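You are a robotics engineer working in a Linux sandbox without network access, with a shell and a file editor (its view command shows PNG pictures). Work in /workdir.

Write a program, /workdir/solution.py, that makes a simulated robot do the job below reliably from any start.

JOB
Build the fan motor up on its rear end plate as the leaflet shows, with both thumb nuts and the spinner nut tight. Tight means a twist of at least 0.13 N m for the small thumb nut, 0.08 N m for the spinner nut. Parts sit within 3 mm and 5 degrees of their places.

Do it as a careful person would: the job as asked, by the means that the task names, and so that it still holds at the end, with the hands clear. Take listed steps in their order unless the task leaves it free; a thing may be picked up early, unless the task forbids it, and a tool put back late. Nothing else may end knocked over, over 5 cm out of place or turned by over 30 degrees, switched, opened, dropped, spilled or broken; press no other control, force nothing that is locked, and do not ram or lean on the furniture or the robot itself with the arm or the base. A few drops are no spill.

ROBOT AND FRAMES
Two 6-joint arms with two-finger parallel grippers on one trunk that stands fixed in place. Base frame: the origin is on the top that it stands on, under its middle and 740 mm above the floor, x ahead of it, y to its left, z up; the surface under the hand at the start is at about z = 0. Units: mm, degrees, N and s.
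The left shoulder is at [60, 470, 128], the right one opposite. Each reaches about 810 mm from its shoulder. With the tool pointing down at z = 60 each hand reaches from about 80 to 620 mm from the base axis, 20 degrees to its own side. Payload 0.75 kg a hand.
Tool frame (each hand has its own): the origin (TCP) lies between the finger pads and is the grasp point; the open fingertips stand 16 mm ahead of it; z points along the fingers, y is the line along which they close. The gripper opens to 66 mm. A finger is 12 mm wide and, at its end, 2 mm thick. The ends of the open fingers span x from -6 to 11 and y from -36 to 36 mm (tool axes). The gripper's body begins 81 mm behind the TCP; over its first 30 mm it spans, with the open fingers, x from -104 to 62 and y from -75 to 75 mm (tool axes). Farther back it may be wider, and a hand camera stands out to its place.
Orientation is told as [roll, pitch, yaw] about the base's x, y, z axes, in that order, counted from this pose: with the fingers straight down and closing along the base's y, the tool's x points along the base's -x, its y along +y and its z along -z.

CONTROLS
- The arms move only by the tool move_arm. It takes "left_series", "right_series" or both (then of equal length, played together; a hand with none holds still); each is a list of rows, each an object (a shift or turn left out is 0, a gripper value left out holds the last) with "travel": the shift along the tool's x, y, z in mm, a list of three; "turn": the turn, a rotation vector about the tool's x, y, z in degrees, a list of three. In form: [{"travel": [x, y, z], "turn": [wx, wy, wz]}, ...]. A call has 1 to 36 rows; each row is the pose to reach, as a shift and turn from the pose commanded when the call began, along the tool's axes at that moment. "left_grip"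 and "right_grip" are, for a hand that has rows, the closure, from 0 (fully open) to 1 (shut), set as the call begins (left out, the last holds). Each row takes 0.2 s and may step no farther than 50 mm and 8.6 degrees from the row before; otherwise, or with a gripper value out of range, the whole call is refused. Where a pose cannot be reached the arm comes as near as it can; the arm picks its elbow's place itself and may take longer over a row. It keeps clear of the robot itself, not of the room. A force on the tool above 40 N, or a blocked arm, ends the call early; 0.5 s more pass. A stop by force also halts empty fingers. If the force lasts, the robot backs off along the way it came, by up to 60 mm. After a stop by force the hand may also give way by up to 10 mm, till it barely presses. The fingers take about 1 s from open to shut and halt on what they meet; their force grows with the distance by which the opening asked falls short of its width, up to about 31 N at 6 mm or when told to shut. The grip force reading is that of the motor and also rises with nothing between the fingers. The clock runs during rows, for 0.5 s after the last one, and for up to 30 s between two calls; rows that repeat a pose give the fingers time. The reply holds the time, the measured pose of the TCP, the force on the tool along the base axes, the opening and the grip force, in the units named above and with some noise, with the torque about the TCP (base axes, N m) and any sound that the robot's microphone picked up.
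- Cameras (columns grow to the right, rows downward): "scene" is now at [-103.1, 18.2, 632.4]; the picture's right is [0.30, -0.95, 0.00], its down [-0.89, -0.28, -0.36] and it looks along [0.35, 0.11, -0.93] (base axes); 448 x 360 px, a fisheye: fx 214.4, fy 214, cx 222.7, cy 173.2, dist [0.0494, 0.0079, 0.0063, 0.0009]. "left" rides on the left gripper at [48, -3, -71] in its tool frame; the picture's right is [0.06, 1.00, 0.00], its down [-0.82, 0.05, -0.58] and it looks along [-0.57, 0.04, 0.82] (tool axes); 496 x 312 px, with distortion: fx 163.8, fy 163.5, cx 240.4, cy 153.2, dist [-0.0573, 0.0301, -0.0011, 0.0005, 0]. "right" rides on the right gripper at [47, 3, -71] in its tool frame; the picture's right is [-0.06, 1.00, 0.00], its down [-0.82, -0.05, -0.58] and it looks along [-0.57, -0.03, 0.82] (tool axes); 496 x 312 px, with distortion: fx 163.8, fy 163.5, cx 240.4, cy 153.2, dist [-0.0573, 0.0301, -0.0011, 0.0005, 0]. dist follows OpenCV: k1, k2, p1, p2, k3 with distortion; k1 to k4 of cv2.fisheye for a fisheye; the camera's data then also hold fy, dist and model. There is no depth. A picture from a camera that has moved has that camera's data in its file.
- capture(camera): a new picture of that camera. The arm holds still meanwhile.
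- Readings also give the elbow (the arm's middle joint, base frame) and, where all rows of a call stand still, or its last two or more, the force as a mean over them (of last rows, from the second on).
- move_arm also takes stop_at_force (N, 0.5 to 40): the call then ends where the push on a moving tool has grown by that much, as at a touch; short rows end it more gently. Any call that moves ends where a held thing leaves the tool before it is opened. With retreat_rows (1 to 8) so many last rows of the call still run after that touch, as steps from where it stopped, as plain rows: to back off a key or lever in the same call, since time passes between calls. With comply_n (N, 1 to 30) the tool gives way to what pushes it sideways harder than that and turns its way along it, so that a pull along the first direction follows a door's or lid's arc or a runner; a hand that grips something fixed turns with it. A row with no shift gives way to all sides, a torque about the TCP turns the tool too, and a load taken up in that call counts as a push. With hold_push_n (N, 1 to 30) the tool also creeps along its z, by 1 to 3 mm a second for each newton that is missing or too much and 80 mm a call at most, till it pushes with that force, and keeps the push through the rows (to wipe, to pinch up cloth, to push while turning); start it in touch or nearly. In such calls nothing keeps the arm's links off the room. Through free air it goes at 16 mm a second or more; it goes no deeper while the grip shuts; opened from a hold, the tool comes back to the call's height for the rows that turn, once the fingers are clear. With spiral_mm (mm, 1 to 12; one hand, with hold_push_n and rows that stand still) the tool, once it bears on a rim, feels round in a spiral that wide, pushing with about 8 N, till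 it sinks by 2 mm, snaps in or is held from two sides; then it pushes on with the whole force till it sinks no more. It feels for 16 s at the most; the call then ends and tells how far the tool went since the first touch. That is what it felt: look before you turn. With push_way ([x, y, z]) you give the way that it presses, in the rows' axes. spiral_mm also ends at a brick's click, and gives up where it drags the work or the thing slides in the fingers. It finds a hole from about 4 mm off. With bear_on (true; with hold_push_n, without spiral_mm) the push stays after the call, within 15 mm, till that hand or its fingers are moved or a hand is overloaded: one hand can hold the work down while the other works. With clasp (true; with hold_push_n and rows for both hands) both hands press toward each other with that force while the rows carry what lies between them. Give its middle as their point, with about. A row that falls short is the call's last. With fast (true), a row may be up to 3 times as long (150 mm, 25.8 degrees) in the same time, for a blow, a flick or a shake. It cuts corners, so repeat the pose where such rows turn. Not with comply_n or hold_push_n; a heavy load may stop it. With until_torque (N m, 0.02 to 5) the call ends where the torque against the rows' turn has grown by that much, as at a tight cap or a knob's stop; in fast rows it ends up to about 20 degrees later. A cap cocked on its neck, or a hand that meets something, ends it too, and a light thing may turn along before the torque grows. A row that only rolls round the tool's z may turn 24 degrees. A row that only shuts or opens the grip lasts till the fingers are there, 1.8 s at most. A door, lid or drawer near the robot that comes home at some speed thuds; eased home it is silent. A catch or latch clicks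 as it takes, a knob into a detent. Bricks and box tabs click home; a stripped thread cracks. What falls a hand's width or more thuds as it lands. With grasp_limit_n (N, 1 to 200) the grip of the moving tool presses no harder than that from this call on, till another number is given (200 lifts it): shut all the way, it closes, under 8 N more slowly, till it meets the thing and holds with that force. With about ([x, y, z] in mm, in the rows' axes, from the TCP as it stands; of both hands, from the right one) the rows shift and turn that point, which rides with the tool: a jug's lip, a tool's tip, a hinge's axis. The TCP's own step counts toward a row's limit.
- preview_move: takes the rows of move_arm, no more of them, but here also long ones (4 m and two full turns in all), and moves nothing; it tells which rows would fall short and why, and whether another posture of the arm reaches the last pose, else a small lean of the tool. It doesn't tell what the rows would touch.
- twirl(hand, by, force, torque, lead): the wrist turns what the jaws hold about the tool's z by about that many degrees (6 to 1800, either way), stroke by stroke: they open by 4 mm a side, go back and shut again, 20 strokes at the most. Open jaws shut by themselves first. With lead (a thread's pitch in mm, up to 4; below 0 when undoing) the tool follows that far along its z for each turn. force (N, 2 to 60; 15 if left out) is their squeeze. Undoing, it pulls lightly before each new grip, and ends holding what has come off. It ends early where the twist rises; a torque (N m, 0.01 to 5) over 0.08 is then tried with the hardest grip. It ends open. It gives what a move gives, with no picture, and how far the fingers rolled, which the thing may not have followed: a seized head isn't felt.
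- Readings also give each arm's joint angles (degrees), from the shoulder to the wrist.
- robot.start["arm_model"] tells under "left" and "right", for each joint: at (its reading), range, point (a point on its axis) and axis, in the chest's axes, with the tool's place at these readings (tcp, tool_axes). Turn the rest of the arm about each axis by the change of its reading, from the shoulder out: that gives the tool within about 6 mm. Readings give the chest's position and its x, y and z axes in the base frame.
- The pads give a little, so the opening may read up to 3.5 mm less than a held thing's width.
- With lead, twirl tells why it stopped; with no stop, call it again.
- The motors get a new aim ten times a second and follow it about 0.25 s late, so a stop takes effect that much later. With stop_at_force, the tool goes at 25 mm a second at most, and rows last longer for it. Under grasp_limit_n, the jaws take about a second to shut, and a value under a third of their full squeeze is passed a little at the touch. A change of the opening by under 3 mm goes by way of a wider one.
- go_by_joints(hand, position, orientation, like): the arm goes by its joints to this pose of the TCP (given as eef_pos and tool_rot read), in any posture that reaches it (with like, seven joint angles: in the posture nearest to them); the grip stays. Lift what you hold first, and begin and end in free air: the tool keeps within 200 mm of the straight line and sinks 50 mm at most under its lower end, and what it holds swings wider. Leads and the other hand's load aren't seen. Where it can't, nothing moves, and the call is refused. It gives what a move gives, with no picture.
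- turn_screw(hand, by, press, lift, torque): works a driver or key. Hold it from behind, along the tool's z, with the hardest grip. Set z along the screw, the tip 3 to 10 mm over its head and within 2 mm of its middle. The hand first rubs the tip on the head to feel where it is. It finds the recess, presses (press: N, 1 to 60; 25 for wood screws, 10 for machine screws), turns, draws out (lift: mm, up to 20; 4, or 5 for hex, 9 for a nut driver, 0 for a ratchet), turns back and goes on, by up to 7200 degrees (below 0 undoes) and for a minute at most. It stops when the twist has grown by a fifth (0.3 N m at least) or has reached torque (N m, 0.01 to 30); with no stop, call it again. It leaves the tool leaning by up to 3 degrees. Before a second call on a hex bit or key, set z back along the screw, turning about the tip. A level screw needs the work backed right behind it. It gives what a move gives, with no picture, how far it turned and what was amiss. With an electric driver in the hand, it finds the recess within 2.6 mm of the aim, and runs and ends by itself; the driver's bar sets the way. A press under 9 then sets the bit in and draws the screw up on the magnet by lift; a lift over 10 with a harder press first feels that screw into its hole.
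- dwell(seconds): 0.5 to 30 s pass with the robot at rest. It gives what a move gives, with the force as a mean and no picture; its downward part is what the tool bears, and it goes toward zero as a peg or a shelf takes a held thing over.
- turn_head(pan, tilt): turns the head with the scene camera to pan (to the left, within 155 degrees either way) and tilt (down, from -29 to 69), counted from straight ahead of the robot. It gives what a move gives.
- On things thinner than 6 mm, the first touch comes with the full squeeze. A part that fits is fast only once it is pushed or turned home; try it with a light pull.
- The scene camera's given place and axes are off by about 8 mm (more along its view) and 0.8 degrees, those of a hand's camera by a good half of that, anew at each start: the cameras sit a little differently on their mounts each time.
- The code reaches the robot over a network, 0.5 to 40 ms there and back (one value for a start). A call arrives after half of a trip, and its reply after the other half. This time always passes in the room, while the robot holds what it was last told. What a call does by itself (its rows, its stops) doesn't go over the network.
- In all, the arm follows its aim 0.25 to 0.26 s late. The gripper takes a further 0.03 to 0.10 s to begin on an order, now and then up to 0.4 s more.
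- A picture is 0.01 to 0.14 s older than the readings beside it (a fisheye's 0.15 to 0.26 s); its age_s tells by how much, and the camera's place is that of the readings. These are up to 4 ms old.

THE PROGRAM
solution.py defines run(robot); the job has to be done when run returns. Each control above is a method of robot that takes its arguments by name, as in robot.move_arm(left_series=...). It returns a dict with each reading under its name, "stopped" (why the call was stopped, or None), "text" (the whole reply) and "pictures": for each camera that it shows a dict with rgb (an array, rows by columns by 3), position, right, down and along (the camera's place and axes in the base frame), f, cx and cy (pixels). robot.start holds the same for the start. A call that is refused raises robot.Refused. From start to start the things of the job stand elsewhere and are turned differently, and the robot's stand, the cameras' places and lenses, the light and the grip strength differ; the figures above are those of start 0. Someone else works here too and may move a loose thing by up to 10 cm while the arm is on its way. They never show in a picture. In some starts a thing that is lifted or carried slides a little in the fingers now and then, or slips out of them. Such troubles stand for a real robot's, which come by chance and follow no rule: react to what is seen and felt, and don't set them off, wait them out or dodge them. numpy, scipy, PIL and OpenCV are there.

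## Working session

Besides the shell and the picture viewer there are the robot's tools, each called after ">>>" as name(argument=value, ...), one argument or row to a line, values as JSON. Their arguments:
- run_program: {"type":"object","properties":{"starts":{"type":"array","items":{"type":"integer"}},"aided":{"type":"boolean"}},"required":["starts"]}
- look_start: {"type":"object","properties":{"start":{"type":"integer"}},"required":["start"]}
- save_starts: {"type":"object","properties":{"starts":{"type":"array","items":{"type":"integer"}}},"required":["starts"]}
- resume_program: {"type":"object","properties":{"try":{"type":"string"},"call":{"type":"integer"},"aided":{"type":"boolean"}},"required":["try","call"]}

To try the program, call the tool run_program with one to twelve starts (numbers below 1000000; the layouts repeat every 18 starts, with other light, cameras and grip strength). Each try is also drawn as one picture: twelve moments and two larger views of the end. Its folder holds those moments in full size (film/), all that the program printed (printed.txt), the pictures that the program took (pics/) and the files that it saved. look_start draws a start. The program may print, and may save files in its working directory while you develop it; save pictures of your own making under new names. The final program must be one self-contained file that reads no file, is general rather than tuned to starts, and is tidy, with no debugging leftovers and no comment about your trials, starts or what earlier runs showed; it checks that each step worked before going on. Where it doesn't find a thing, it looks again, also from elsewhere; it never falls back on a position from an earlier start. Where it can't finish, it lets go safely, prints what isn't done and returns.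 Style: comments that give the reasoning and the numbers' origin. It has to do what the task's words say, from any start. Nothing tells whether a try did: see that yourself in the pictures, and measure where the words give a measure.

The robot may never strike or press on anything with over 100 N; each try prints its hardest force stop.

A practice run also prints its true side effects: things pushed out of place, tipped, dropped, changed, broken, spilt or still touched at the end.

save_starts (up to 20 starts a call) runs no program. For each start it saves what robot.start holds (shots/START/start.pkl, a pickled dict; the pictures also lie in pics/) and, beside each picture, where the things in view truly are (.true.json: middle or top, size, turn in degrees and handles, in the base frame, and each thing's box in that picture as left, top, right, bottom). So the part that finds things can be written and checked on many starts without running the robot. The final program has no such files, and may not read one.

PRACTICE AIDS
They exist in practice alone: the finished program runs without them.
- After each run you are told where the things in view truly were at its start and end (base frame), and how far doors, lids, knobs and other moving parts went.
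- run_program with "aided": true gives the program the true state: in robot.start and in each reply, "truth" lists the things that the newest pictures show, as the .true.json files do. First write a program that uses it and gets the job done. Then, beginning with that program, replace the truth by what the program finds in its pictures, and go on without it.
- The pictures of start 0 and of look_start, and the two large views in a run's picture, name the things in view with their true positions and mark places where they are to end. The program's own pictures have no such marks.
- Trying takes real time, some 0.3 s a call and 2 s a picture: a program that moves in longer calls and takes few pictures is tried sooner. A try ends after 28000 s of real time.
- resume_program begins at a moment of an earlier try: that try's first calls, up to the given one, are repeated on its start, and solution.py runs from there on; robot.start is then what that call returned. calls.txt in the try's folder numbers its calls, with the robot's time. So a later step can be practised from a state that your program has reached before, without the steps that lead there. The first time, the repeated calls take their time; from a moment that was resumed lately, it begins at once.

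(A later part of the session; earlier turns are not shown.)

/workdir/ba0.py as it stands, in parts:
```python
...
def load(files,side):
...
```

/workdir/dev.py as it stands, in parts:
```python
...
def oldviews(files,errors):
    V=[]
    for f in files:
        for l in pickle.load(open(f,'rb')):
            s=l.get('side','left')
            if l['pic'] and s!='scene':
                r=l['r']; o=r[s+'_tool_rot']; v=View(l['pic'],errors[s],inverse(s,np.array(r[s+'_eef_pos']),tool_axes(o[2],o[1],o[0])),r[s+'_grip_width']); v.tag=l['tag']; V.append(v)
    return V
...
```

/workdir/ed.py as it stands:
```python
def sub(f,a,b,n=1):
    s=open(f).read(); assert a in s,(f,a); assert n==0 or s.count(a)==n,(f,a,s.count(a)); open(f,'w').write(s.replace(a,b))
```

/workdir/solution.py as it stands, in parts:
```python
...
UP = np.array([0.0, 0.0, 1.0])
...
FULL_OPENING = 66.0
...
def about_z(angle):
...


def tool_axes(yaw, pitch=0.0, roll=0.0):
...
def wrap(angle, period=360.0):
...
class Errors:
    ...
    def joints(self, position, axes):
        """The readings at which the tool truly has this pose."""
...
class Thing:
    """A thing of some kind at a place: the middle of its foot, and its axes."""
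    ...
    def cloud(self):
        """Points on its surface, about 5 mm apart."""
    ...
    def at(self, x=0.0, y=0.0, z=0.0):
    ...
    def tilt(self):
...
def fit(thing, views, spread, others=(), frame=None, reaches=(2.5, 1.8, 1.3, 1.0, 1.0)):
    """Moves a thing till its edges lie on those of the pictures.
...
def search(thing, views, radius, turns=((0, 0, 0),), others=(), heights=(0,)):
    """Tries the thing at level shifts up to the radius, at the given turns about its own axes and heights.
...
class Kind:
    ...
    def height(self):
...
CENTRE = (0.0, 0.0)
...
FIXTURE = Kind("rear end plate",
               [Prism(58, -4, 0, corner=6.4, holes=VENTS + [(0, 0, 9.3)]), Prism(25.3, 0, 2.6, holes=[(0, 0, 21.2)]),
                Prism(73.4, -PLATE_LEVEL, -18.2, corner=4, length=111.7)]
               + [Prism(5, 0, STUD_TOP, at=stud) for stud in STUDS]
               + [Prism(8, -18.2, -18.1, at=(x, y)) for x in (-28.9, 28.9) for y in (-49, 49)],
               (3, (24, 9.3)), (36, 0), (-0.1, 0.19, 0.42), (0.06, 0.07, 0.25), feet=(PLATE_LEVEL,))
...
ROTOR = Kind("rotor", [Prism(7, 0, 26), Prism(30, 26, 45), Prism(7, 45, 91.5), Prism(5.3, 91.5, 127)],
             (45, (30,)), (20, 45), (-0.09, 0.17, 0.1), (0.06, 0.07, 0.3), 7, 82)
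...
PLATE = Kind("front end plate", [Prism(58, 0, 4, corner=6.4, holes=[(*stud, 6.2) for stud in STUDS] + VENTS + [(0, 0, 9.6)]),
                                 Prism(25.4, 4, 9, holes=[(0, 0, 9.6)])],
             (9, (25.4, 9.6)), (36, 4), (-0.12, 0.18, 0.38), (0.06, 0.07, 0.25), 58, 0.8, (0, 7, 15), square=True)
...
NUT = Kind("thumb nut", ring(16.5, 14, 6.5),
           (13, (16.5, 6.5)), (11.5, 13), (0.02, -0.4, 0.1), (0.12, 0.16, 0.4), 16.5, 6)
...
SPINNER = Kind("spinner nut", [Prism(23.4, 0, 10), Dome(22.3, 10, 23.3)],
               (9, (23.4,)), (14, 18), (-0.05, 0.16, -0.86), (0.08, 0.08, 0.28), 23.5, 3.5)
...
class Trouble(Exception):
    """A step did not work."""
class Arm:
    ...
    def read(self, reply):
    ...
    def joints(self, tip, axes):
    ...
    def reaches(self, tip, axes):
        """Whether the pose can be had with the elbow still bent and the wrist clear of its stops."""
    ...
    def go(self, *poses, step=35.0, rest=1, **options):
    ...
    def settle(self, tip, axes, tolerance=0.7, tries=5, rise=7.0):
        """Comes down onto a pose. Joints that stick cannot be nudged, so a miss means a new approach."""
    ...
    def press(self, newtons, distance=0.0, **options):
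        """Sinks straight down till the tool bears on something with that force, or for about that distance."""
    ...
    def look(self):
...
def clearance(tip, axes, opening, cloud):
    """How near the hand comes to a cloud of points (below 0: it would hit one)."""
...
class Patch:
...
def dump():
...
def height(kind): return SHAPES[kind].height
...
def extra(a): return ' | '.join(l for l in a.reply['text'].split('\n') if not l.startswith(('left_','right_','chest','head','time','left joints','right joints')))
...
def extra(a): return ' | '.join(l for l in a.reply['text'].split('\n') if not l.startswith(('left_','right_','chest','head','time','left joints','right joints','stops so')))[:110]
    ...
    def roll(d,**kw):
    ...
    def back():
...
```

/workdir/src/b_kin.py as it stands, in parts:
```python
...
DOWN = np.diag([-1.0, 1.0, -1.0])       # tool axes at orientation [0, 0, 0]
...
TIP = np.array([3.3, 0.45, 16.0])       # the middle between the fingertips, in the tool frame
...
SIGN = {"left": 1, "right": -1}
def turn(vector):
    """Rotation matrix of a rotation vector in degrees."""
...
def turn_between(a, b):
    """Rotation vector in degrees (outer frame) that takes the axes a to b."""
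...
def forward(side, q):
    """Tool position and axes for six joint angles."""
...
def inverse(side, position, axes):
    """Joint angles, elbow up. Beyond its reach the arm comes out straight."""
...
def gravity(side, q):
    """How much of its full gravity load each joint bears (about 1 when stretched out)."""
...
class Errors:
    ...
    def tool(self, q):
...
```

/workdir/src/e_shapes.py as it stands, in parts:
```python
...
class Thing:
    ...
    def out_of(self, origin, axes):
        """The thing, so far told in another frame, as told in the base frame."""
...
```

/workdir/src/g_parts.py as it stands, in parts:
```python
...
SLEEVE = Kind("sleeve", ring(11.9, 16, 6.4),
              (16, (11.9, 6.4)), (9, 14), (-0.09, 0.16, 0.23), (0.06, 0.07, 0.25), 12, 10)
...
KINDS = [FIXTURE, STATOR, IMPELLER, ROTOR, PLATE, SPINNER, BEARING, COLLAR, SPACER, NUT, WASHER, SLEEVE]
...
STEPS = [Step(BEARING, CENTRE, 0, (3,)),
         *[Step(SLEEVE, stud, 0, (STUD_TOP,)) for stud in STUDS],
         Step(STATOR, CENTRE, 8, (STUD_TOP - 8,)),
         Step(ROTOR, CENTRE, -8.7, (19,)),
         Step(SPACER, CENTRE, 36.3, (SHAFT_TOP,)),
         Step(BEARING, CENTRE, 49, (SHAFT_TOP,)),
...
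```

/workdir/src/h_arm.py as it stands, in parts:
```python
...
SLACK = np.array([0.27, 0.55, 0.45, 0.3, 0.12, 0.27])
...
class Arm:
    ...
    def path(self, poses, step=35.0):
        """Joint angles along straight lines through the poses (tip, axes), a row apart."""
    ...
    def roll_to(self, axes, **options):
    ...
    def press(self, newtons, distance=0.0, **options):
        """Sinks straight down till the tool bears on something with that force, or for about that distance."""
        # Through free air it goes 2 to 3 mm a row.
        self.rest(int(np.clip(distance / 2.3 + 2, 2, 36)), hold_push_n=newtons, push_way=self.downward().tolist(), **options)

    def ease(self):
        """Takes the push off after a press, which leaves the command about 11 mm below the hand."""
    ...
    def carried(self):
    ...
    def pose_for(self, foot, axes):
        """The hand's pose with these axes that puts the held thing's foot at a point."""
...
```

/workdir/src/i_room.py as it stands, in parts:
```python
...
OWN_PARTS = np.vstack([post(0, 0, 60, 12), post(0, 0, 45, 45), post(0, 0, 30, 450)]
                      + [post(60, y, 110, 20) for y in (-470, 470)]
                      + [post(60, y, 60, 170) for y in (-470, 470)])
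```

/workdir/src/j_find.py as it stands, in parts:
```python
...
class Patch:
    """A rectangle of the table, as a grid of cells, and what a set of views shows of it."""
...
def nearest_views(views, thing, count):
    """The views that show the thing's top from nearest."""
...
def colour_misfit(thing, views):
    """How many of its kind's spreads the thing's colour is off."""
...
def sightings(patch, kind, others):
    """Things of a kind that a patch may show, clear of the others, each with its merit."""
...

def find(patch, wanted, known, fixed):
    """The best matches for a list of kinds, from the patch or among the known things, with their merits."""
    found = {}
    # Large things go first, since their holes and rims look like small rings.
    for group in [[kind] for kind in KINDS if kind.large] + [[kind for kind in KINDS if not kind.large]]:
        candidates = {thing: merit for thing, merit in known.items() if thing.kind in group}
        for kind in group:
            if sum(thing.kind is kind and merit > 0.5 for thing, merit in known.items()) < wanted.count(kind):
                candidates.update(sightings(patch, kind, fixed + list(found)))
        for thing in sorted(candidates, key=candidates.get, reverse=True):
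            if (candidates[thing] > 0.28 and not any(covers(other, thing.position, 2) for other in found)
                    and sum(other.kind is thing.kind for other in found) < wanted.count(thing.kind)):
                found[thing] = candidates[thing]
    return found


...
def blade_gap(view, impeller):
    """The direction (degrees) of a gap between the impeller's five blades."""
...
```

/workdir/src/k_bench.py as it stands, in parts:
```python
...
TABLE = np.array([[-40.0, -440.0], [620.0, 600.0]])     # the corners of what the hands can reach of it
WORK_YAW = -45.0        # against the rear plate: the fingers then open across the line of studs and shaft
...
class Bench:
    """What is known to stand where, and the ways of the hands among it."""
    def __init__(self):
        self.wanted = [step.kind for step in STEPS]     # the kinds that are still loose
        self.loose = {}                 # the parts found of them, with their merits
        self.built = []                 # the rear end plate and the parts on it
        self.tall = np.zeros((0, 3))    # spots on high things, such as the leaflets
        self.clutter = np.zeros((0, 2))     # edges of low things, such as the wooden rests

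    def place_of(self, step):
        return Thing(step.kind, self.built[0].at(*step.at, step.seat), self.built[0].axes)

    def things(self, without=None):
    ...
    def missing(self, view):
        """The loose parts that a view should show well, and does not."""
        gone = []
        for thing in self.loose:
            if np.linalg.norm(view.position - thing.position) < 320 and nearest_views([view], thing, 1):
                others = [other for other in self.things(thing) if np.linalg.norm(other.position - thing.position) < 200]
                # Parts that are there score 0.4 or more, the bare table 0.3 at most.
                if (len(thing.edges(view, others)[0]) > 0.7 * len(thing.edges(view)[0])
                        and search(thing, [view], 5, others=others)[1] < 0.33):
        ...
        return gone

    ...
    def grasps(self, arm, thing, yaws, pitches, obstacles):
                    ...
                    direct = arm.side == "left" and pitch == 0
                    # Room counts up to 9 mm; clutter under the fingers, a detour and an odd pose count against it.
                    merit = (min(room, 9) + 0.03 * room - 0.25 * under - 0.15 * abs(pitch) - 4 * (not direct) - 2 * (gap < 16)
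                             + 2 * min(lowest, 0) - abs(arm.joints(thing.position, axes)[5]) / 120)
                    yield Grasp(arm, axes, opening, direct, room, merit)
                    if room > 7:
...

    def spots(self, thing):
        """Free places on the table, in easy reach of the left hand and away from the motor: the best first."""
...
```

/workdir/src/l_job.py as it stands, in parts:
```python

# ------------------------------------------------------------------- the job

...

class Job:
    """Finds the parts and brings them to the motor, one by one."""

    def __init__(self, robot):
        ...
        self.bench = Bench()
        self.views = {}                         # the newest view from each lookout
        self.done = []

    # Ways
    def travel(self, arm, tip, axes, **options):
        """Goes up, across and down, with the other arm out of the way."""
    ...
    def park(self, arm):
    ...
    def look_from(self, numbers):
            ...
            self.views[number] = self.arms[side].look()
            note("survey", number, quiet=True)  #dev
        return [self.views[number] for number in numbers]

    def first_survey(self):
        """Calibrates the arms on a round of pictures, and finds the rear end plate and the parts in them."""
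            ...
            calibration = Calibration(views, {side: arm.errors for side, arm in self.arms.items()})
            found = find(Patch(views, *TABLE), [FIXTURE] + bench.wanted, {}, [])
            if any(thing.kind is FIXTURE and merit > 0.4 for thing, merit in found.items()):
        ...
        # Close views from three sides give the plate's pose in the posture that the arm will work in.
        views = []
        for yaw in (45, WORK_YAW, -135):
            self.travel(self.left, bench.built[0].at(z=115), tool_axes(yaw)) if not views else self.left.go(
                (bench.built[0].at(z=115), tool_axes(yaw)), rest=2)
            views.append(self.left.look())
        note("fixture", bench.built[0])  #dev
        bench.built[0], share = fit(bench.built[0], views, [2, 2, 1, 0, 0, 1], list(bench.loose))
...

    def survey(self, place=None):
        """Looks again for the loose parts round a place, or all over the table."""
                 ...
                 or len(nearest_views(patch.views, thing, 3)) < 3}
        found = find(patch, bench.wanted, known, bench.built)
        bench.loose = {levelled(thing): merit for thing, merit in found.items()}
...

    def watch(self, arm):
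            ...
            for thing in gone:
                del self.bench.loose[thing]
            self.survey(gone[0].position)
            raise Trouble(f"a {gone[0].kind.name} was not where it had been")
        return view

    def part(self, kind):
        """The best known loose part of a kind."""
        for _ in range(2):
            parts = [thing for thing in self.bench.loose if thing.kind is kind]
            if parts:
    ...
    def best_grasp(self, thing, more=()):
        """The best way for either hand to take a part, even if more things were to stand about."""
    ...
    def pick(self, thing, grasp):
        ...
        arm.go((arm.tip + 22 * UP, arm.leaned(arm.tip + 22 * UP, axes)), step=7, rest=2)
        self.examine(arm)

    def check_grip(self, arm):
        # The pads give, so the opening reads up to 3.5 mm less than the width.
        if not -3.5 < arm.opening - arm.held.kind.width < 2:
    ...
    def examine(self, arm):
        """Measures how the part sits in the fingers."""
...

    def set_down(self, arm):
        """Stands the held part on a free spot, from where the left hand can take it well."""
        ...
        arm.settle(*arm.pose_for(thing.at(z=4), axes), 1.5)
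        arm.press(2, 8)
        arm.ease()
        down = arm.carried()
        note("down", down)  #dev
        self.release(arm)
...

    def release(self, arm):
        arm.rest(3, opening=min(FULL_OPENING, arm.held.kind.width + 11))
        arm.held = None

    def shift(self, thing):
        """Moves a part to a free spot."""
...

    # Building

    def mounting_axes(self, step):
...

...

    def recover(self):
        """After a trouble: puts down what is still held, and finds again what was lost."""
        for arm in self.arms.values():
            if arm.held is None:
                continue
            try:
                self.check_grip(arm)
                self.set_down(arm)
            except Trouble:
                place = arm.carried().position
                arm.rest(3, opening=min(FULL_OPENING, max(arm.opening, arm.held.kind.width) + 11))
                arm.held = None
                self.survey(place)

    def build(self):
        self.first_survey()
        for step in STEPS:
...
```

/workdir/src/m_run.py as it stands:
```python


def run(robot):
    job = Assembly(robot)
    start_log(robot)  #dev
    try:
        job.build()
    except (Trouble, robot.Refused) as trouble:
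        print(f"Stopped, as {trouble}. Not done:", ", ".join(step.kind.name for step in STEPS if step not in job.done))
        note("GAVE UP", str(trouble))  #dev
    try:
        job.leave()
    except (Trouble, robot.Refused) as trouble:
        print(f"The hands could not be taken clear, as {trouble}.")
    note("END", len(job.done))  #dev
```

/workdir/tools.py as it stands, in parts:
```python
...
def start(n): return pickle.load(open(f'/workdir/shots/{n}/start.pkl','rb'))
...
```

```bash
cd /workdir && python - <<'E'
s=open('src/l_job.py').read()
head=s[:s.index('    # Building\n')].rstrip()+'\n'
open('src/l_job.py','w').write(head)
from ed import sub
f='src/l_job.py'
sub(f,'# ------------------------------------------------------------------- the job','# ------------------------------------------------------------------ handling')
sub(f,'''class Job:
    """Finds the parts and brings them to the motor, one by one."""
''','''OFF_AXIS = np.array([2.5, 0, 0])    # from a nut to the fingertips' middle, so that it lies near the wrist's axis


class Handling:
    """Finds the parts, picks them up and sets them down."""
''')
sub(f,'''

OFF_AXIS =''','''
OFF_AXIS =''')
sub(f,'''        self.done = []
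''','')
sub(f,'''        views = []
        for yaw in (45, WORK_YAW, -135):
            self.travel(self.left, bench.built[0].at(z=115), tool_axes(yaw)) if not views else self.left.go(
                (bench.built[0].at(z=115), tool_axes(yaw)), rest=2)
            views.append(self.left.look())
''','''        views, above = [], bench.built[0].at(z=115)
        self.travel(self.left, above, tool_axes(45))
        for yaw in (45, WORK_YAW, -135):
            self.left.go((above, tool_axes(yaw)), rest=2)
            views.append(self.left.look())
''')
sub(f,"            note(\"survey\", number, quiet=True)  #dev\n","            note(\"survey\", number, quiet=True)  #dev\n")
sub(f,"found = find(Patch(views, *TABLE), [FIXTURE] + bench.wanted, {}, [])","found = find(Patch(views, *TABLE), [FIXTURE] + bench.wanted, {}, [], [])")
sub(f,"found = find(patch, bench.wanted, known, bench.built)","found = find(patch, bench.wanted, known, bench.built, bench.doubted)")
sub(f,'''            self.survey(gone[0].position)
            raise''','''            self.survey(gone[0].position)
            self.bench.faint += gone
            raise''')
sub(f,'''            del self.bench.loose[thing]
            self.survey(thing.position)
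            raise Trouble(f"the {kind.name} did not show from near")
        axes = seen.axes @ thing.axes.T @ axes
        # A nut goes near the wrist's axis, so that turning the wrist does not swing it about.
        tip = seen.at(z=kind.grip) + axes @ [2.5 * (kind in (NUT, SPINNER) and grasp.direct), 0, 0]
''','''            del self.bench.loose[thing]
            self.bench.doubted.append(thing)
            self.survey(thing.position)
            raise Trouble(f"the {kind.name} did not show from near")
        self.bench.tried.append((thing, axes))
        self.unsure = thing.position
        axes = seen.axes @ thing.axes.T @ axes
        tip = seen.at(z=kind.grip) + axes @ OFF_AXIS * (kind in (NUT, SPINNER) and grasp.direct)
''')
sub(f,'''        self.examine(arm)

    def check_grip''','''        self.examine(arm)
        self.unsure = None

    def check_grip''')
sub(f,'''        self.views = {}                         # the newest view from each lookout
''','''        self.views = {}                         # the newest view from each lookout
        self.unsure = None                      # a place where the hands may have upset something
''')
sub(f,'''        arm.press(2, 8)
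        arm.ease()
        down = arm.carried()
''','''        self.lower(arm, thing.position[2] + max(0, -kind.grip), 2)
        arm.ease()
        down = arm.carried()
''')
sub(f,'''    def set_down(self, arm):''','''    def lower(self, arm, height, newtons):
        """Lowers the held part till it bears on something. Returns how far its foot then is above a height."""
        left = arm.carried().position[2] - height
        for _ in range(12):
            arm.press(newtons, left + 3)
            self.check_grip(arm)
            before, left = left, arm.carried().position[2] - height
            note("press", left, quiet=True)  #dev
            if left < 0.8 or before - left < 1.2:
                break
        return left

    def set_down(self, arm):''')
sub(f,'''    def release(self, arm):
        arm.rest(3, opening=min(FULL_OPENING, arm.held.kind.width + 11))
''','''    def release(self, arm, gap=11):
        arm.rest(3, opening=min(FULL_OPENING, arm.held.kind.width + gap))
''')
open(f,'a').write('''
    def recover(self):
        """After a trouble: puts down what is still held, and looks again where things may have moved."""
        for arm in self.arms.values():
            if arm.held is not None:
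                try:
                    self.check_grip(arm)
                    self.set_down(arm)
                except Trouble:
                    self.unsure = arm.carried().position
                    arm.rest(3, opening=min(FULL_OPENING, max(arm.opening, arm.held.kind.width) + 11))
                    arm.held = None
        if self.unsure is not None:
            self.survey(self.unsure)
            self.unsure = None
''')
f='src/j_find.py'
sub(f,'''def find(patch, wanted, known, fixed):
    """The best matches for a list of kinds, from the patch or among the known things, with their merits."""
''','''def alike(thing, other):
    return thing.kind is other.kind and np.linalg.norm(thing.position - other.position) < 4


def find(patch, wanted, known, fixed, doubted):
    """The best matches for a list of kinds, from the patch or among the known things, with their merits.

    Doubted things are earlier matches that did not hold from near."""
''')
sub(f,'''                candidates.update(sightings(patch, kind, fixed + list(found)))
''','''                for thing, merit in sightings(patch, kind, fixed + list(found)):
                    candidates[thing] = merit - 0.12 * sum(alike(thing, other) for other in doubted)
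''')
f='src/k_bench.py'
sub(f,'''        self.clutter = np.zeros((0, 2))     # edges of low things, such as the wooden rests
''','''        self.clutter = np.zeros((0, 2))     # edges of low things, such as the wooden rests
        self.doubted = []               # sightings that did not hold from near
        self.faint = []                 # parts that were taken for gone
        self.tried = []                 # parts, with the axes of the hand that went for them
''')
sub(f,'''            if np.linalg.norm(view.position - thing.position) < 320 and nearest_views([view], thing, 1):
''','''            if (np.linalg.norm(view.position - thing.position) < 320 and nearest_views([view], thing, 1)
                    and not any(alike(thing, other) for other in self.faint)):
''')
sub(f,'''                    # Room counts up to 9 mm; clutter under the fingers, a detour and an odd pose count against it.
                    merit = (min(room, 9) + 0.03 * room - 0.25 * under - 0.15 * abs(pitch) - 4 * (not direct) - 2 * (gap < 16)
                             + 2 * min(lowest, 0) - abs(arm.joints(thing.position, axes)[5]) / 120)
''','''                    failures = sum(alike(thing, other) and abs(axes[:, 1] @ old[:, 1]) > 0.85 for other, old in self.tried)
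                    # Room counts up to 9 mm; clutter under the fingers, a detour and an odd pose count against it.
                    merit = (min(room, 9) + 0.03 * room - 0.25 * under - 0.15 * abs(pitch) - 4 * (not direct) - 2 * (gap < 16)
                             + 2 * min(lowest, 0) - abs(arm.joints(thing.position, axes)[5]) / 120 - 3 * failures)
''')
E
git init -q 2>/dev/null; cat > src/m_build.py <<'E'


# ------------------------------------------------------------------ building

PITCH = 0.8         # of both threads: the nuts sink by this much with each turn


@dataclass
class Screwing:
    """How a kind of nut is turned."""
    yaw: float      # the hand's at the start of a stroke, against the rear plate
    sweep: float    # of one stroke
    tight: float    # the job's twist (N m)
    aim: float      # that, with a margin for the readings' noise


# At a stud the fingers meet the shaft beyond 35 degrees either way; on the shaft the wrist's range is the limit.
SCREWING = {NUT: Screwing(WORK_YAW + 34, 68, 0.13, 0.20), SPINNER: Screwing(90, 288, 0.08, 0.15)}


class Assembly(Handling):
    """Puts the parts on the rear end plate, one by one."""

    def __init__(self, robot):
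        super().__init__(robot)
        self.done = []
        self.brought = False        # whether the part of the present step may be on the motor

    def mounting_axes(self, step):
        """The hand's axes with which a part can be put in its place: a list of choices for each way to hold it."""
        if step.kind.square:
            choices = [(0, 180), (-90, 90)]
        elif step.thread:
            choices = [[SCREWING[step.kind].yaw]]
        else:
            choices = [WORK_YAW + np.array([0, -12, 12])]
        return [[self.bench.built[0].axes @ tool_axes(yaw) for yaw in yaws] for yaws in choices]

    def mounting_room(self, step, axes, things):
        tip = self.bench.place_of(step).at(z=step.kind.grip)
        if not self.left.reaches(tip, axes):
            return -np.inf
        return min([40.0] + [clearance(tip, axes, FULL_OPENING, thing.cloud()) for thing in things])

    def make_room(self, step):
        """Moves away the parts that would hinder a step, or that it would put out of the fingers' reach."""
        bench = self.bench
        for thing in list(bench.loose):
            # A front plate that does not lie flat on the table may hide other parts, or pin them down.
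            if thing.kind is PLATE and (thing.tilt() > 1 or thing.position[2] > 4):
                self.shift(thing)
                self.survey(thing.position)
        place = bench.place_of(step)
        for thing in list(bench.loose):
            if thing.kind is not step.kind and np.linalg.norm((thing.position - place.position)[:2]) < 150:
                hinders = any(-np.inf < max(self.mounting_room(step, axes, [thing]) for axes in choices) < 5
                              for choices in self.mounting_axes(step))
                if not hinders and step.kind.large:
                    now, then = self.best_grasp(thing), self.best_grasp(thing, [place])
                    hinders = now is not None and now.room > 0 and (then is None or then.room < min(now.room - 1, 4))
                if hinders:
                    note("in the way", thing)  #dev
                    self.shift(thing)

    def fetch(self, kind):
        """Gets a part into the left hand, gripped from straight above."""
        thing = self.part(kind)
        grasp = self.best_grasp(thing)
        if grasp is not None and not grasp.direct:
            thing = self.shift(thing)
            grasp = self.best_grasp(thing)
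        if grasp is not None and not grasp.direct:
            raise Trouble(f"the {kind.name} cannot be gripped from above")
        self.pick(thing, grasp)

    def sink(self, height, slack):
        """Lowers the held part to a height, feeling for the way where it sticks. Tells whether it got there."""
        arm = self.left
        for _ in range(2):
            if self.lower(arm, height, 3) < slack:
                return True
            note("stuck", arm.carried().position[2] - height, arm.reply["left_force"])  #dev
            arm.press(6, spiral_mm=3.5)
            note("spiral", arm.carried().position[2] - height, arm.reply["stopped"])  #dev
        return self.lower(arm, height, 3) < slack

    def insert(self, step, axes):
        """Brings the held part over its post and lowers it as far as it goes without turning."""
        arm, bench = self.left, self.bench
        fixture, rotors = bench.built[0], [thing for thing in bench.built if thing.kind is ROTOR]
        entries = [fixture.at(*step.at, height) for height in step.entries]
        if rotors and step.at == CENTRE:
            # The shaft has play in its bearings, and leans.
            entries[0][:2] = rotors[0].at(z=ROTOR.height)[:2]
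        self.travel(arm, *arm.pose_for(entries[0] + 14 * UP, axes))
        self.examine(arm)
        if step.kind.square:
            axes = fixture.axes @ about_z(180 * round((arm.carried().yaw() - fixture.yaw()) / 180)) @ arm.held.axes.T
        elif step.kind is ROTOR:
            axes = Rotation.align_vectors(UP, axes @ arm.held.axes[:, 2])[0].as_matrix() @ axes
        # Fingertips that reach below a part's foot land first.
        rest = fixture.at(z=step.seat + step.thread + max(0, -step.kind.grip))[2]
        for _ in range(3):
            for entry, following in zip(entries, entries[1:] + [None]):
                off = arm.settle(*arm.pose_for(entry + 4 * UP, axes))
                note("over", off)  #dev
                if not (self.sink(rest, 2.5) if following is None else self.sink(following[2] + 20, 10)):
                    break
                if following is None:
                    note("at seat", arm.carried().position - bench.place_of(step).position, arm.look() and "")  #dev
                    return
                arm.ease()
            arm.ease()
            arm.go(arm.pose_for(entries[0] + 14 * UP, axes), step=8, rest=2)
            self.examine(arm)
        raise Trouble(f"the {step.kind.name} would not go into its place")

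    def mount(self, step):
        """Puts the held part on the motor and lets it go."""
        arm, bench = self.left, self.bench
        choices = [axes for each in self.mounting_axes(step) for axes in each
                   if not step.kind.square or abs((bench.built[0].axes.T @ axes @ arm.held.axes.T)[0, 0]) > 0.7]
        axes = max(choices, key=lambda axes: min(self.mounting_room(step, axes, bench.loose), 8))
        self.insert(step, axes)
        if step.thread:
            arm.roll(SCREWING[step.kind].sweep, hold_push_n=3)
            note("started", arm.carried().position - bench.place_of(step).position, arm.look() and "")  #dev
        arm.ease()
        self.release(arm, 7 if step.thread else 11)

    # Screwing

    def block_impeller(self):
        """Puts the right hand's shut fingers between two blades, and returns the poses of their way back."""
        arm, impeller = self.right, self.bench.built[-1]
        gap = -75 + wrap(blade_gap(self.left.look(), impeller) + 75, 72)
        # Nearly level and with its camera up, the hand keeps below the left one and above the table.
        axes = about_z(np.clip(gap, -90, -55)) @ tool_axes(0, 70)
        tip = impeller.at(z=-3) + 46 * about_z(gap)[:, 0]
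        way = [(np.array([330.0, -200, 200]), tool_axes(-80)), (tip - 50 * axes[:, 2], axes)]
        self.out.add(arm)
        arm.go(*way, opening=0, rest=2)
        note("blocker", gap, arm.look() and arm.q)  #dev
        arm.go((tip, axes), step=10, rest=2)
        note("blocked", arm.tip - tip, arm.look() and arm.reply["right_force"])  #dev
        return way[::-1]

    def regrip(self, step, axes):
        """Opens the fingers round a nut and turns them back, to the start of a stroke."""
        arm = self.left
        tip = self.bench.place_of(step).at(z=step.kind.grip) + axes @ OFF_AXIS
        arm.roll_to(axes, wait=2, opening=step.kind.width + 7)
        if arm.tip[2] > tip[2] + 15:
            arm.settle(tip + 22 * UP, axes, 1.2)
        if np.linalg.norm((arm.tip - tip) / [1.5, 1.5, 2.5]) > 1:
            note("resettle", arm.tip - tip, quiet=True)  #dev
            arm.settle(tip, axes, 1.0, rise=5)

    def tighten(self, how):
        """Turns a nut in small steps till the twist is as aimed at, or the stroke is over. Returns the twist."""
        arm = self.left
        # With open fingers the reading is the wrist's own friction.
        idle = [arm.roll(1.5) for _ in range(7)][1:]
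        arm.rest(1, opening=0)
        twists = []
        while len(twists) < 4 or (np.mean(twists[-3:]) < how.aim and 3 * len(twists) < min(how.sweep, 130) - 12):
            twists.append(arm.roll(3) - np.mean(idle))
            if len(twists) % 3 == 1: arm.look()  #dev
        note("tighten", np.round(idle, 2), np.round(twists, 2), arm.opening, arm.reply["left_grip_force"], arm.look() and "")  #dev
        note("again", [arm.roll(0.01) for _ in range(4)])  #dev
        return np.mean(twists[-4:])

    def screw(self, step):
        """Turns a nut down its thread, stroke by stroke, and makes it tight."""
        arm, how, width = self.left, SCREWING[step.kind], step.kind.width
        axes, readings, rounds = self.mounting_axes(step)[0][0], [], 0
        for stroke in range(int(1.5 * 360 * step.thread / PITCH / how.sweep) + 12):
            self.regrip(step, axes)
            # A light push through the first turn makes the thread take.
            push = {"hold_push_n": 3} if stroke * how.sweep < 280 else {}
            readings.append(arm.roll(how.sweep, pace=12, wait=2, opening=width - 8, until_torque=0.08, **push))
            note("stroke", stroke, readings[-1], arm.opening, arm.tip - self.bench.place_of(step).position, arm.reply["stopped"], (step.kind is SPINNER or stroke % 6 == 0) and arm.look() and step.kind is SPINNER and self.right.look() and "", quiet=True)  #dev
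            bites = arm.reply["stopped"] or readings[-1] > np.median(readings) + 0.08
            if abs(arm.opening - width) > 3:
                raise Trouble(f"the {step.kind.name} is not between the fingers")
            if push:
                arm.ease()
            if bites:
                self.regrip(step, axes)
                twist = self.tighten(how)
                rounds += twist > how.tight - 0.04
                # Where the pads slip before the aim is reached, more rounds give no more.
                if twist > (how.tight + how.aim) / 2 or rounds == 3:
                    self.regrip(step, axes)
                    return twist
        raise Trouble(f"the {step.kind.name} does not get tight")

    def fasten(self, step):
        way_back = []
        try:
            if step.kind is SPINNER:
                way_back = self.block_impeller()
            twist = self.screw(step)
            print(f"The {step.kind.name} took a twist of {twist:.2f} N m.")
        finally:
            self.left.rest(3, opening=step.kind.width + 7)
            if way_back:
                self.right.go(*way_back)
                self.park(self.right)

    # Checking

    def is_on(self, step):
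        """Looks at a step's place from above. Tells whether its part is there."""
        arm, bench, place = self.left, self.bench, self.bench.place_of(step)
        high = max(145, bench.built[0].position[2] + step.entries[0] + step.kind.height * (step.kind is SPINNER) + 12)
        if np.linalg.norm((arm.tip - place.position)[:2]) < 8:
            arm.go((np.r_[arm.tip[:2], max(high, arm.tip[2])], arm.axes), step=20)
        else:
            self.travel(arm, np.r_[place.position[:2], high], self.mounting_axes(step)[-1][0])
        arm.rest(3, opening=FULL_OPENING)
        view = arm.look()
        seen, score = search(place, [view], 2.5, others=bench.built, heights=np.arange(0, step.thread + 1))
        seen, share = fit(seen, [view], [1, 1, 0.5, 1, 1, 1], bench.built)
        note("inspect", step.kind.name, seen.position - place.position, seen.tilt(), score, share, colour_misfit(seen, [view]))  #dev
        if score < 0.3:
            return False
        for index, thing in enumerate(bench.built + [place]):
            if thing.kind is ROTOR:
                others = [other for other in bench.built + [place] if other is not thing]
                leans = [(x, y, 0) for x in np.arange(-2, 2.1, 0.5) for y in np.arange(-2, 2.1, 0.5)]
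                upright = search(Thing(ROTOR, thing.position), [view], 0, leans, others)[0]
                fitted, share = fit(upright, [view], [0, 0, 0, 1, 1, 0], others, reaches=(2, 1.5, 1))
                thing.axes = fitted.axes
                note("shaft", thing.at(z=127) - bench.built[0].position, share)  #dev
        self.seen = place
        return True

    def attempt(self, step):
        """One go at a step. After a trouble it goes on from where the part has got to."""
        self.recover()
        if not (self.brought and self.is_on(step)):
            self.brought = False
            self.make_room(step)
            self.fetch(step.kind)
            self.brought = True
            self.mount(step)
        if step.thread:
            self.fasten(step)
        if not self.is_on(step):
            self.unsure = self.bench.built[0].position
            raise Trouble(f"the {step.kind.name} is not in its place")

    def build(self):
        self.first_survey()
        for step in STEPS:
            note("STEP", step.kind.name)  #dev
            self.brought = False
            for _ in range(6):
                try:
                    self.attempt(step)
                    break
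                except Trouble as trouble:
                    print(f"Trying again, as {trouble}.")
                    note("TROUBLE", str(trouble), self.left.look() and "")  #dev
            else:
                raise Trouble(f"the {step.kind.name} could not be fitted")
            self.bench.built.append(self.seen)
            self.bench.wanted.remove(step.kind)
            self.done.append(step)

    def leave(self):
        """Lets go of anything held, on the table if it can, and takes both hands away."""
        for arm in (self.left, self.right):
            try:
                if arm.held is not None:
                    self.set_down(arm)
            except Trouble:
                arm.rest(4, opening=FULL_OPENING)
                arm.held = None
            if arm in self.out:
                self.park(arm)
E
git mv -k src/m_run.py src/n_run.py 2>/dev/null; [ -f src/m_run.py ] && mv src/m_run.py src/n_run.py
cat > src/n_run.py <<'E'


def run(robot):
    robot = Logged(robot)  #dev
    job = Assembly(robot)
    try:
        job.build()
    except (Trouble, robot.Refused) as trouble:
        print(f"Stopped, as {trouble}. Not done:", ", ".join(step.kind.name for step in STEPS if step not in job.done))
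        note("GAVE UP", str(trouble))  #dev
    except Exception: note("CRASH", traceback.format_exc()); print(traceback.format_exc()[-600:])  #dev
    try:
        job.leave()
    except (Trouble, robot.Refused) as trouble:
        print(f"The hands could not be taken clear, as {trouble}.")
    finally: note("END", len(job.done)); robot.close()  #dev
E
cat > exp/log.py <<'E'
import pickle, traceback, time
np.set_printoptions(precision=2, suppress=True, linewidth=400)
LOG = {"calls": [], "notes": []}
TEXT = open("log.txt", "w")


class Logged:
    """Counts the calls and keeps their readings."""
    def __init__(self, robot):
        self.robot, self.start, self.Refused = robot, robot.start, robot.Refused
        self.keep("start", {}, robot.start)

    def keep(self, name, args, reply):
        r = {k: v for k, v in reply.items() if k not in ("pictures", "text", "arm_model")}
        lines = [l for l in reply["text"].split("\n") if not l.startswith(("left_", "right_", "chest", "head", "time", "left joints", "right joints", "stops so"))]
        LOG["calls"].append((name, {k: v for k, v in args.items() if not k.endswith("series")}, r, lines))
        if name == "move_arm" and any(l.strip() for l in lines) and not reply["stopped"]:
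            note("said", " | ".join(lines)[:200], quiet=not any(w in reply["text"] for w in ("sound", "heard", "crack", "thud", "click")))

    def __getattr__(self, name):
        def call(**args):
            reply = getattr(self.robot, name)(**args)
            self.keep(name, args, reply)
            return reply
        return call

    def close(self):
        pickle.dump(LOG, open("log.pkl", "wb")); TEXT.flush()


def plain(x):
    if isinstance(x, Thing): return ("thing", x.kind.name, x.position.copy(), x.axes.copy())
    if isinstance(x, dict): return [(plain(k), plain(v)) for k, v in x.items()]
    if isinstance(x, (list, tuple)): return [plain(v) for v in x]
    return x.copy() if isinstance(x, np.ndarray) else x if isinstance(x, (str, int, float, bool, np.number, np.bool_, type(None))) else str(x)


def shown(x):
    if isinstance(x, Thing): return "%s(%.1f %.1f %.1f%s%s)" % (x.kind.name.split()[-1] if x.kind is not SPINNER else "spinner", *x.position, " y%.0f" % x.yaw() if x.kind.square or x.kind is FIXTURE else "", " t%.1f" % min(x.tilt(), 180 - x.tilt()) if 0.5 < x.tilt() < 179.5 else "")
    if isinstance(x, dict): return " ".join(shown(k) + ":" + shown(v) for k, v in x.items())
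    if isinstance(x, (list, tuple)): return "[" + " ".join(map(shown, x)) + "]"
    if isinstance(x, (float, np.floating)): return "%.2f" % x
    return str(x)


def note(tag, *args, quiet=False):
    call, now = len(LOG["calls"]) - 1, LOG["calls"][-1][2]["time"]
    LOG["notes"].append((tag, call, plain(args)))
    print("%s%d %.0fs %s" % ("." * quiet, call, now, tag), *map(shown, args), file=TEXT, flush=True)
E
cat > mk.py <<'E'
import sys,glob
# usage: mk.py [--final] extra.py ...  -> solution.py = src/* + extras
s=''.join(open(f).read() for f in sorted(glob.glob('/workdir/src/*.py')))
if '--final' in sys.argv: s=''.join(l for l in s.splitlines(True) if not l.rstrip().endswith('#dev'))
else:
    for f in ['/workdir/exp/log.py']+sys.argv[1:]: s+='\n\n'+open(f).read()
open('/workdir/solution.py','w').write(s); compile(s,'solution.py','exec')
E
python mk.py && python mk.py --final && wc solution.py
```

```text
 1751 10998 89359 solution.py
```

```bash
cd /workdir && python - <<'E'
from ed import sub
f='src/m_build.py'
s=open(f).read()
a=s.index('    def is_on(self, step):'); b=s.index('    def leave(self):')
s=s[:a]+'''    def look_at(self, step):
        """A picture of a step's place from above, between the open fingers."""
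        arm, fixture = self.left, self.bench.built[0]
        above = fixture.at(*step.at, max(115, step.entries[0] + 12 + step.kind.height * (step.kind is SPINNER)))
        if np.linalg.norm((arm.tip - above)[:2]) < 8:
            arm.go((np.r_[arm.tip[:2], above[2]], arm.axes), step=20)
        else:
            self.travel(arm, above, self.mounting_axes(step)[0][0])
        arm.rest(3, opening=FULL_OPENING)
        return arm.look()

    def is_on(self, step, view):
        bench, place = self.bench, self.bench.place_of(step)
        seen, score = search(place, [view], 2.5, others=bench.built, heights=np.arange(0, step.thread + 1))
        seen, share = fit(seen, [view], [1, 1, 0.5, 1, 1, 1], bench.built)
        note("inspect", step.kind.name, seen.position - place.position, seen.tilt(), score, share, colour_misfit(seen, [view]))  #dev
        return score > 0.3

    def measure_shaft(self, view):
        for rotor in (thing for thing in self.bench.built if thing.kind is ROTOR):
            others = [other for other in self.bench.built if other is not rotor]
            leans = [(x, y, 0) for x in np.arange(-2, 2.1, 0.5) for y in np.arange(-2, 2.1, 0.5)]
            leaning = search(Thing(ROTOR, rotor.position), [view], 0, leans, others)[0]
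            rotor.axes = fit(leaning, [view], [0, 0, 0, 1, 1, 0], others, reaches=(2, 1.5, 1))[0].axes
            note("shaft", rotor.at(z=127) - self.bench.built[0].position)  #dev

    def attempt(self, step):
        """One go at a step. After a trouble it goes on from where the part has got to."""
        if self.recover() or not self.brought or not self.is_on(step, self.look_at(step)):
            self.brought = False
            self.make_room(step)
            self.fetch(step.kind)
            self.brought = True
            self.mount(step)
        if step.thread:
            self.fasten(step)
        view = self.look_at(step)
        if not self.is_on(step, view):
            self.unsure = self.bench.built[0].position
            raise Trouble(f"the {step.kind.name} is not in its place")
        self.bench.built.append(self.bench.place_of(step))
        self.bench.wanted.remove(step.kind)
        self.measure_shaft(view)

    def build(self):
        self.first_survey()
        for step in STEPS:
            note("STEP", step.kind.name)  #dev
            self.brought = False
            for _ in range(6):
                try:
                    self.attempt(step)
                    break
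                except Trouble as trouble:
                    print(f"Trying again, as {trouble}.")
                    note("TROUBLE", str(trouble), self.left.look() and "")  #dev
            else:
                raise Trouble(f"the {step.kind.name} could not be fitted")
            self.done.append(step)

'''+s[b:]
open(f,'w').write(s)
sub(f,'''        arm.ease()
        self.release(arm, 7 if step.thread else 11)
''','''        arm.ease()
        if step.kind is SPINNER:
            # It would topple off if let go before the thread has it, so it is tried with a light pull.
            height = arm.tip[2]
            arm.go((arm.tip + 8 * UP, arm.axes), step=3, rest=2)
            note("pull", arm.tip[2] - height, arm.reply["left_force"], arm.look() and "")  #dev
            if arm.tip[2] - height > 4.5:
                raise Trouble("the spinner nut's thread did not take")
        self.release(arm, 7 if step.thread else 11)
''')
f='src/l_job.py'
sub(f,'''        """After a trouble: puts down what is still held, and looks again where things may have moved."""
        for arm in self.arms.values():''','''        """After a trouble: puts down what is still held, and looks again where things may have moved.

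        Tells whether it put something down."""
        put_down = False
        for arm in self.arms.values():''')
sub(f,'''                    self.set_down(arm)
                except Trouble:
                    self.unsure''','''                    self.set_down(arm)
                    put_down = True
                except Trouble:
                    self.unsure''')
sub(f,'''            self.survey(self.unsure)
            self.unsure = None
''','''            self.survey(self.unsure)
            self.unsure = None
        return put_down
''')
E
cat > fake.py <<'E'
"""Kinematic stand-in for the robot: tests control flow and planning."""
import os,sys
exec(open('/workdir/dev.py').read())
n=int(sys.argv[1]); os.makedirs(f'/tmp/fake{n}',exist_ok=True); os.chdir(f'/tmp/fake{n}')
exec(open('/workdir/exp/log.py').read())
V,ERR,PTS=survey(n)
cache=f'/workdir/exp/fk{n}.pkl'
if not os.path.exists(cache):
    found=find(Patch(V,*TABLE),[FIXTURE]+[s.kind for s in STEPS],{},[],[])
    pickle.dump([(t.kind.name,t.position,t.axes,m) for t,m in found.items()],open(cache,'wb'))
BY={k.name:k for k in KINDS}
FOUND={Thing(BY[k],p,a):m for k,p,a,m in pickle.load(open(cache,'rb'))}
class Refused(Exception): pass
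class Fake:
    Refused=Refused
    def __init__(s):
        st=start(n); s.cmd={}; s.open={'left':66.,'right':66.}; s.t=0; s.q={}; s.worst={}; s.turned=0
        for k in SIGN:
            r=st[k+'_tool_rot']; s.cmd[k]=(np.array(st[k+'_eef_pos']),tool_axes(r[2],r[1],r[0])); s.q[k]=inverse(k,*s.cmd[k])
        s.start=s.reply()
    def reply(s,stopped=None,m=0.08):
        r=dict(stopped=stopped,text='',time=s.t,pictures={k:V[0].picture for k in SIGN})
        for k in SIGN:
            p,a=forward(k,s.q[k]); r[k+'_eef_pos']=p; r[k+'_tool_rot']=Rotation.from_matrix(a@DOWN).as_euler('xyz',degrees=True)
            r[k+'_grip_width']=s.open[k]; r[k+'_grip_force']=0; r[k+'_force']=[0,0,0]; r[k+'_moment']=[0,0,m]
        return r
    def capture(s,camera): return s.reply()
    def to(s,k,p,a):
        q=inverse(k,p,a); q=q+np.array([0,.45,.45,0,0,0])*gravity(k,q)
        if abs(q[5])>175 or q[4]>128 or q[2]<12: print('LIMIT',k,q,LOG['notes'][-1][0])
        s.q[k]=np.clip(s.q[k],q-SLACK,q+SLACK)
    def move_arm(s,**o):
        k='left' if 'left_series' in o else 'right'; rows=o[k+'_series']; arm=JOB.arms[k]; p0,a0=s.cmd[k]; last=np.zeros(6); stopped=None; m=.08
        if not 0<len(rows)<=36: raise Refused('rows %d'%len(rows))
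        if k+'_grip' in o:
            w=66*(1-o[k+'_grip']); s.open[k]=w
            if not(k=='right' and STEP[0].kind is SPINNER and JOB.brought): s.open[k]=max(w,TARGET[0].width-.5)
        things=[t for t in JOB.bench.things() if t is not TARGET[1]]; cloud=np.vstack([OWN_PARTS,JOB.bench.tall]+[t.cloud() for t in things])
        for r in rows:
            row=np.r_[r.get('travel',[0,0,0]),r.get('turn',[0,0,0])]; d=turn_between(turn(last[3:]),turn(row[3:]))
            if np.linalg.norm(row[:3]-last[:3])>50 or np.linalg.norm(d)>(24 if not row[:5].any() else 8.6): raise Refused('step %s %s'%(row,last))
            last=row; s.cmd[k]=(p0+a0@row[:3],a0@turn(row[3:])); s.to(k,*s.cmd[k]); s.t+=.2
            p,a=arm.errors.tool(s.q[k]); c=clearance(p+a@TIP,a,s.open[k],cloud)
            if c<1:
                key=(STEP[0].kind.name if STEP[0] else '',[x[0] for x in LOG['notes']][-1] if LOG['notes'] else '',k); s.worst[key]=min(s.worst.get(key,9),round(c,1))
        s.t+=.5
        if 'hold_push_n' in o and 'push_way' in o:
            for i in range(len(rows)*5):
                p,a=arm.errors.tool(s.q[k]); h=arm.held.out_of(p+a@TIP,a); st=STEP[0]
                floor=30+st.seat+st.thread if np.linalg.norm((h.position-JOB.bench.built[0].position)[:2])<40 else min(h.kind.feet) if arm.held else 0
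                if h.position[2]<floor+max(0,-h.kind.grip): break
                s.cmd[k]=(s.cmd[k][0]+.5*a0@o['push_way'],s.cmd[k][1]); s.to(k,*s.cmd[k])
        if 'hold_push_n' in o: s.cmd[k]=(s.cmd[k][0]-8*UP,s.cmd[k][1])
        if STEP[0] and STEP[0].thread and last[5]>0 and not last[:5].any() and s.open[k]<STEP[0].kind.width:
            s.turned+=last[5]; over=s.turned-STEP[0].thread/.8*360
            if over>16 and 'until_torque' in o: stopped='torque'; s.turned-=over-16
            else: m+=.005*max(over,0)
        if LOG['notes'] and LOG['notes'][-1][0]=='started' and STEP[0].kind is SPINNER and len(rows)>3: s.q[k]=arm.q
        return s.reply(stopped,m)
STEP=[None]; TARGET=[SLEEVE,None]
def fit(t,*a,**k): return t,.6
def search(t,*a,**k): return t,.6
def colour_misfit(*a): return 1.
def blade_gap(*a): return np.random.uniform(-36,36)
Bench.missing=lambda s,v:[]
_ar=across_rail
def across_rail(views,t): return _ar(V,t)
class Calibration:
    def __init__(s,v,e): s.points=PTS
    def add_landmarks(s,t): pass
def find(patch,wanted,known,fixed,doubted): return dict(FOUND) if FIXTURE in wanted else dict(JOB.bench.loose)
_nc=Bench.note_clutter
Bench.note_clutter=lambda s,p:_nc(s,Patch(V,*TABLE)) if not len(s.clutter) else None
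_pick=Handling.pick
def pick(s,t,g): TARGET[:]=t.kind,t; _pick(s,t,g); TARGET[1]=None
Handling.pick=pick
_att=Assembly.attempt
def att(s,step):
    STEP[0]=step; R.turned=0
    if not any(t.kind is step.kind for t in s.bench.loose): print('hidden',step.kind.name); s.bench.loose[Thing(step.kind,(*s.bench.spots(Thing(step.kind,(200,200,0)))[0],0))]=.6
    _att(s,step)
Assembly.attempt=att
_init=Assembly.__init__
def init(s,r):
    global JOB
    _init(s,r); JOB=s
Assembly.__init__=init
R=Fake(); t0=time.time(); run(R); print(n,'time %.0f calls %d cpu %.0f'%(R.t,len(LOG['calls']),time.time()-t0),'near:',R.worst)
E
time python fake.py 1 && grep -v '^\.' /tmp/fake1/log.txt | cut -c1-200 | head -90
```

```text
~^^^^^^^^^^^^^^^^^^^^^^^^^^^^^^^^^^^^
  File "/workdir/src/h_arm.py", line 82, in follow
    self.send(self.rows(poses), **options)
    ~~~~~~~~~^^^^^^^^^^^^^^^^^^^^^^^^^^^^^
  File "/workdir/src/h_arm.py", line 68, in send
    self.read(self.robot.move_arm(**options))
              ~~~~~~~~~~~~~~~~~~~^^^^^^^^^^^
  File "<string>", line 22, in call
  File "/workdir/fake.py", line 37, in move_arm
    if not(k=='right' and STEP[0].kind is SPINNER and JOB.brought): s.open[k]=max(w,TARGET[0].width-.5)
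                          ^^^^^^^^^^^^
AttributeError: 'NoneType' object has no attribute 'kind'

1 time 58 calls 47 cpu 1 near: {}
45 57s CRASH Traceback (most recent call last):
  File "/workdir/src/n_run.py", line 7, in run
    job.build()
    ~~~~~~~~~^^
  File "/workdir/src/m_build.py", line 265, in build
    self.first_survey()
    ~~~~~~~~~~~~~~~~~^^
  File "/workdir/src/l_job.py", line 66, in first_survey
    views = self.look_from(range(len(LOOKOUTS)))
  File "/workdir/src/l_job.py", line 56, in look_from
    self.travel(self.arms[side], np.array(tip, float), axes, opening=FULL_OPENING, step=42)
    ~~~~~~~~~~~^^^^^^^^^^^^^^^^^^^^^^^^^^^^^^^^^^^^^^^^^^^^^^^^^^^^^^^^^^^^^^^^^^^^^^^^^^^^
  File "/workdir/src/l_job.py", line 45, in travel
    arm.go(*[(point, arm.leaned(point, turned)) for point, turned in poses], rest=2, **options)
    ~~~~~~^^^^^^^^^^^^^^^^^^^^^^^^^^^^^^^^^^^^^^^^^^^^^^^^^^^^^^^^^^^^^^^^^^^^^^^^^^^^^^^^^^^^^
  File "/workdir/src/h_arm.py", line 105, in go
    self.follow(path + path[-1:] * rest, **options)
    ~~~~~~~~~~~^^^^^^^^^^^^^^^^^^^^^^^^^^^^^^^^^^^^
  File "/workdir/src/h_arm.py", line 82, in follow
    self.send(self.rows(poses), **options)
    ~~~~~~~~~^^^^^^^^^^^^^^^^^^^^^^^^^^^^^
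  File "/workdir/src/h_arm.py", line 68, in send
    self.read(self.robot.move_arm(**options))
              ~~~~~~~~~~~~~~~~~~~^^^^^^^^^^^
  File "<string>", line 22, in call
  File "/workdir/fake.py", line 37, in move_arm
    if not(k=='right' and STEP[0].kind is SPINNER and JOB.brought): s.open[k]=max(w,TARGET[0].width-.5)
                          ^^^^^^^^^^^^
AttributeError: 'NoneType' object has no attribute 'kind'

46 58s END 0
real	0m40.138s
user	0m40.720s
sys	0m1.538s
```

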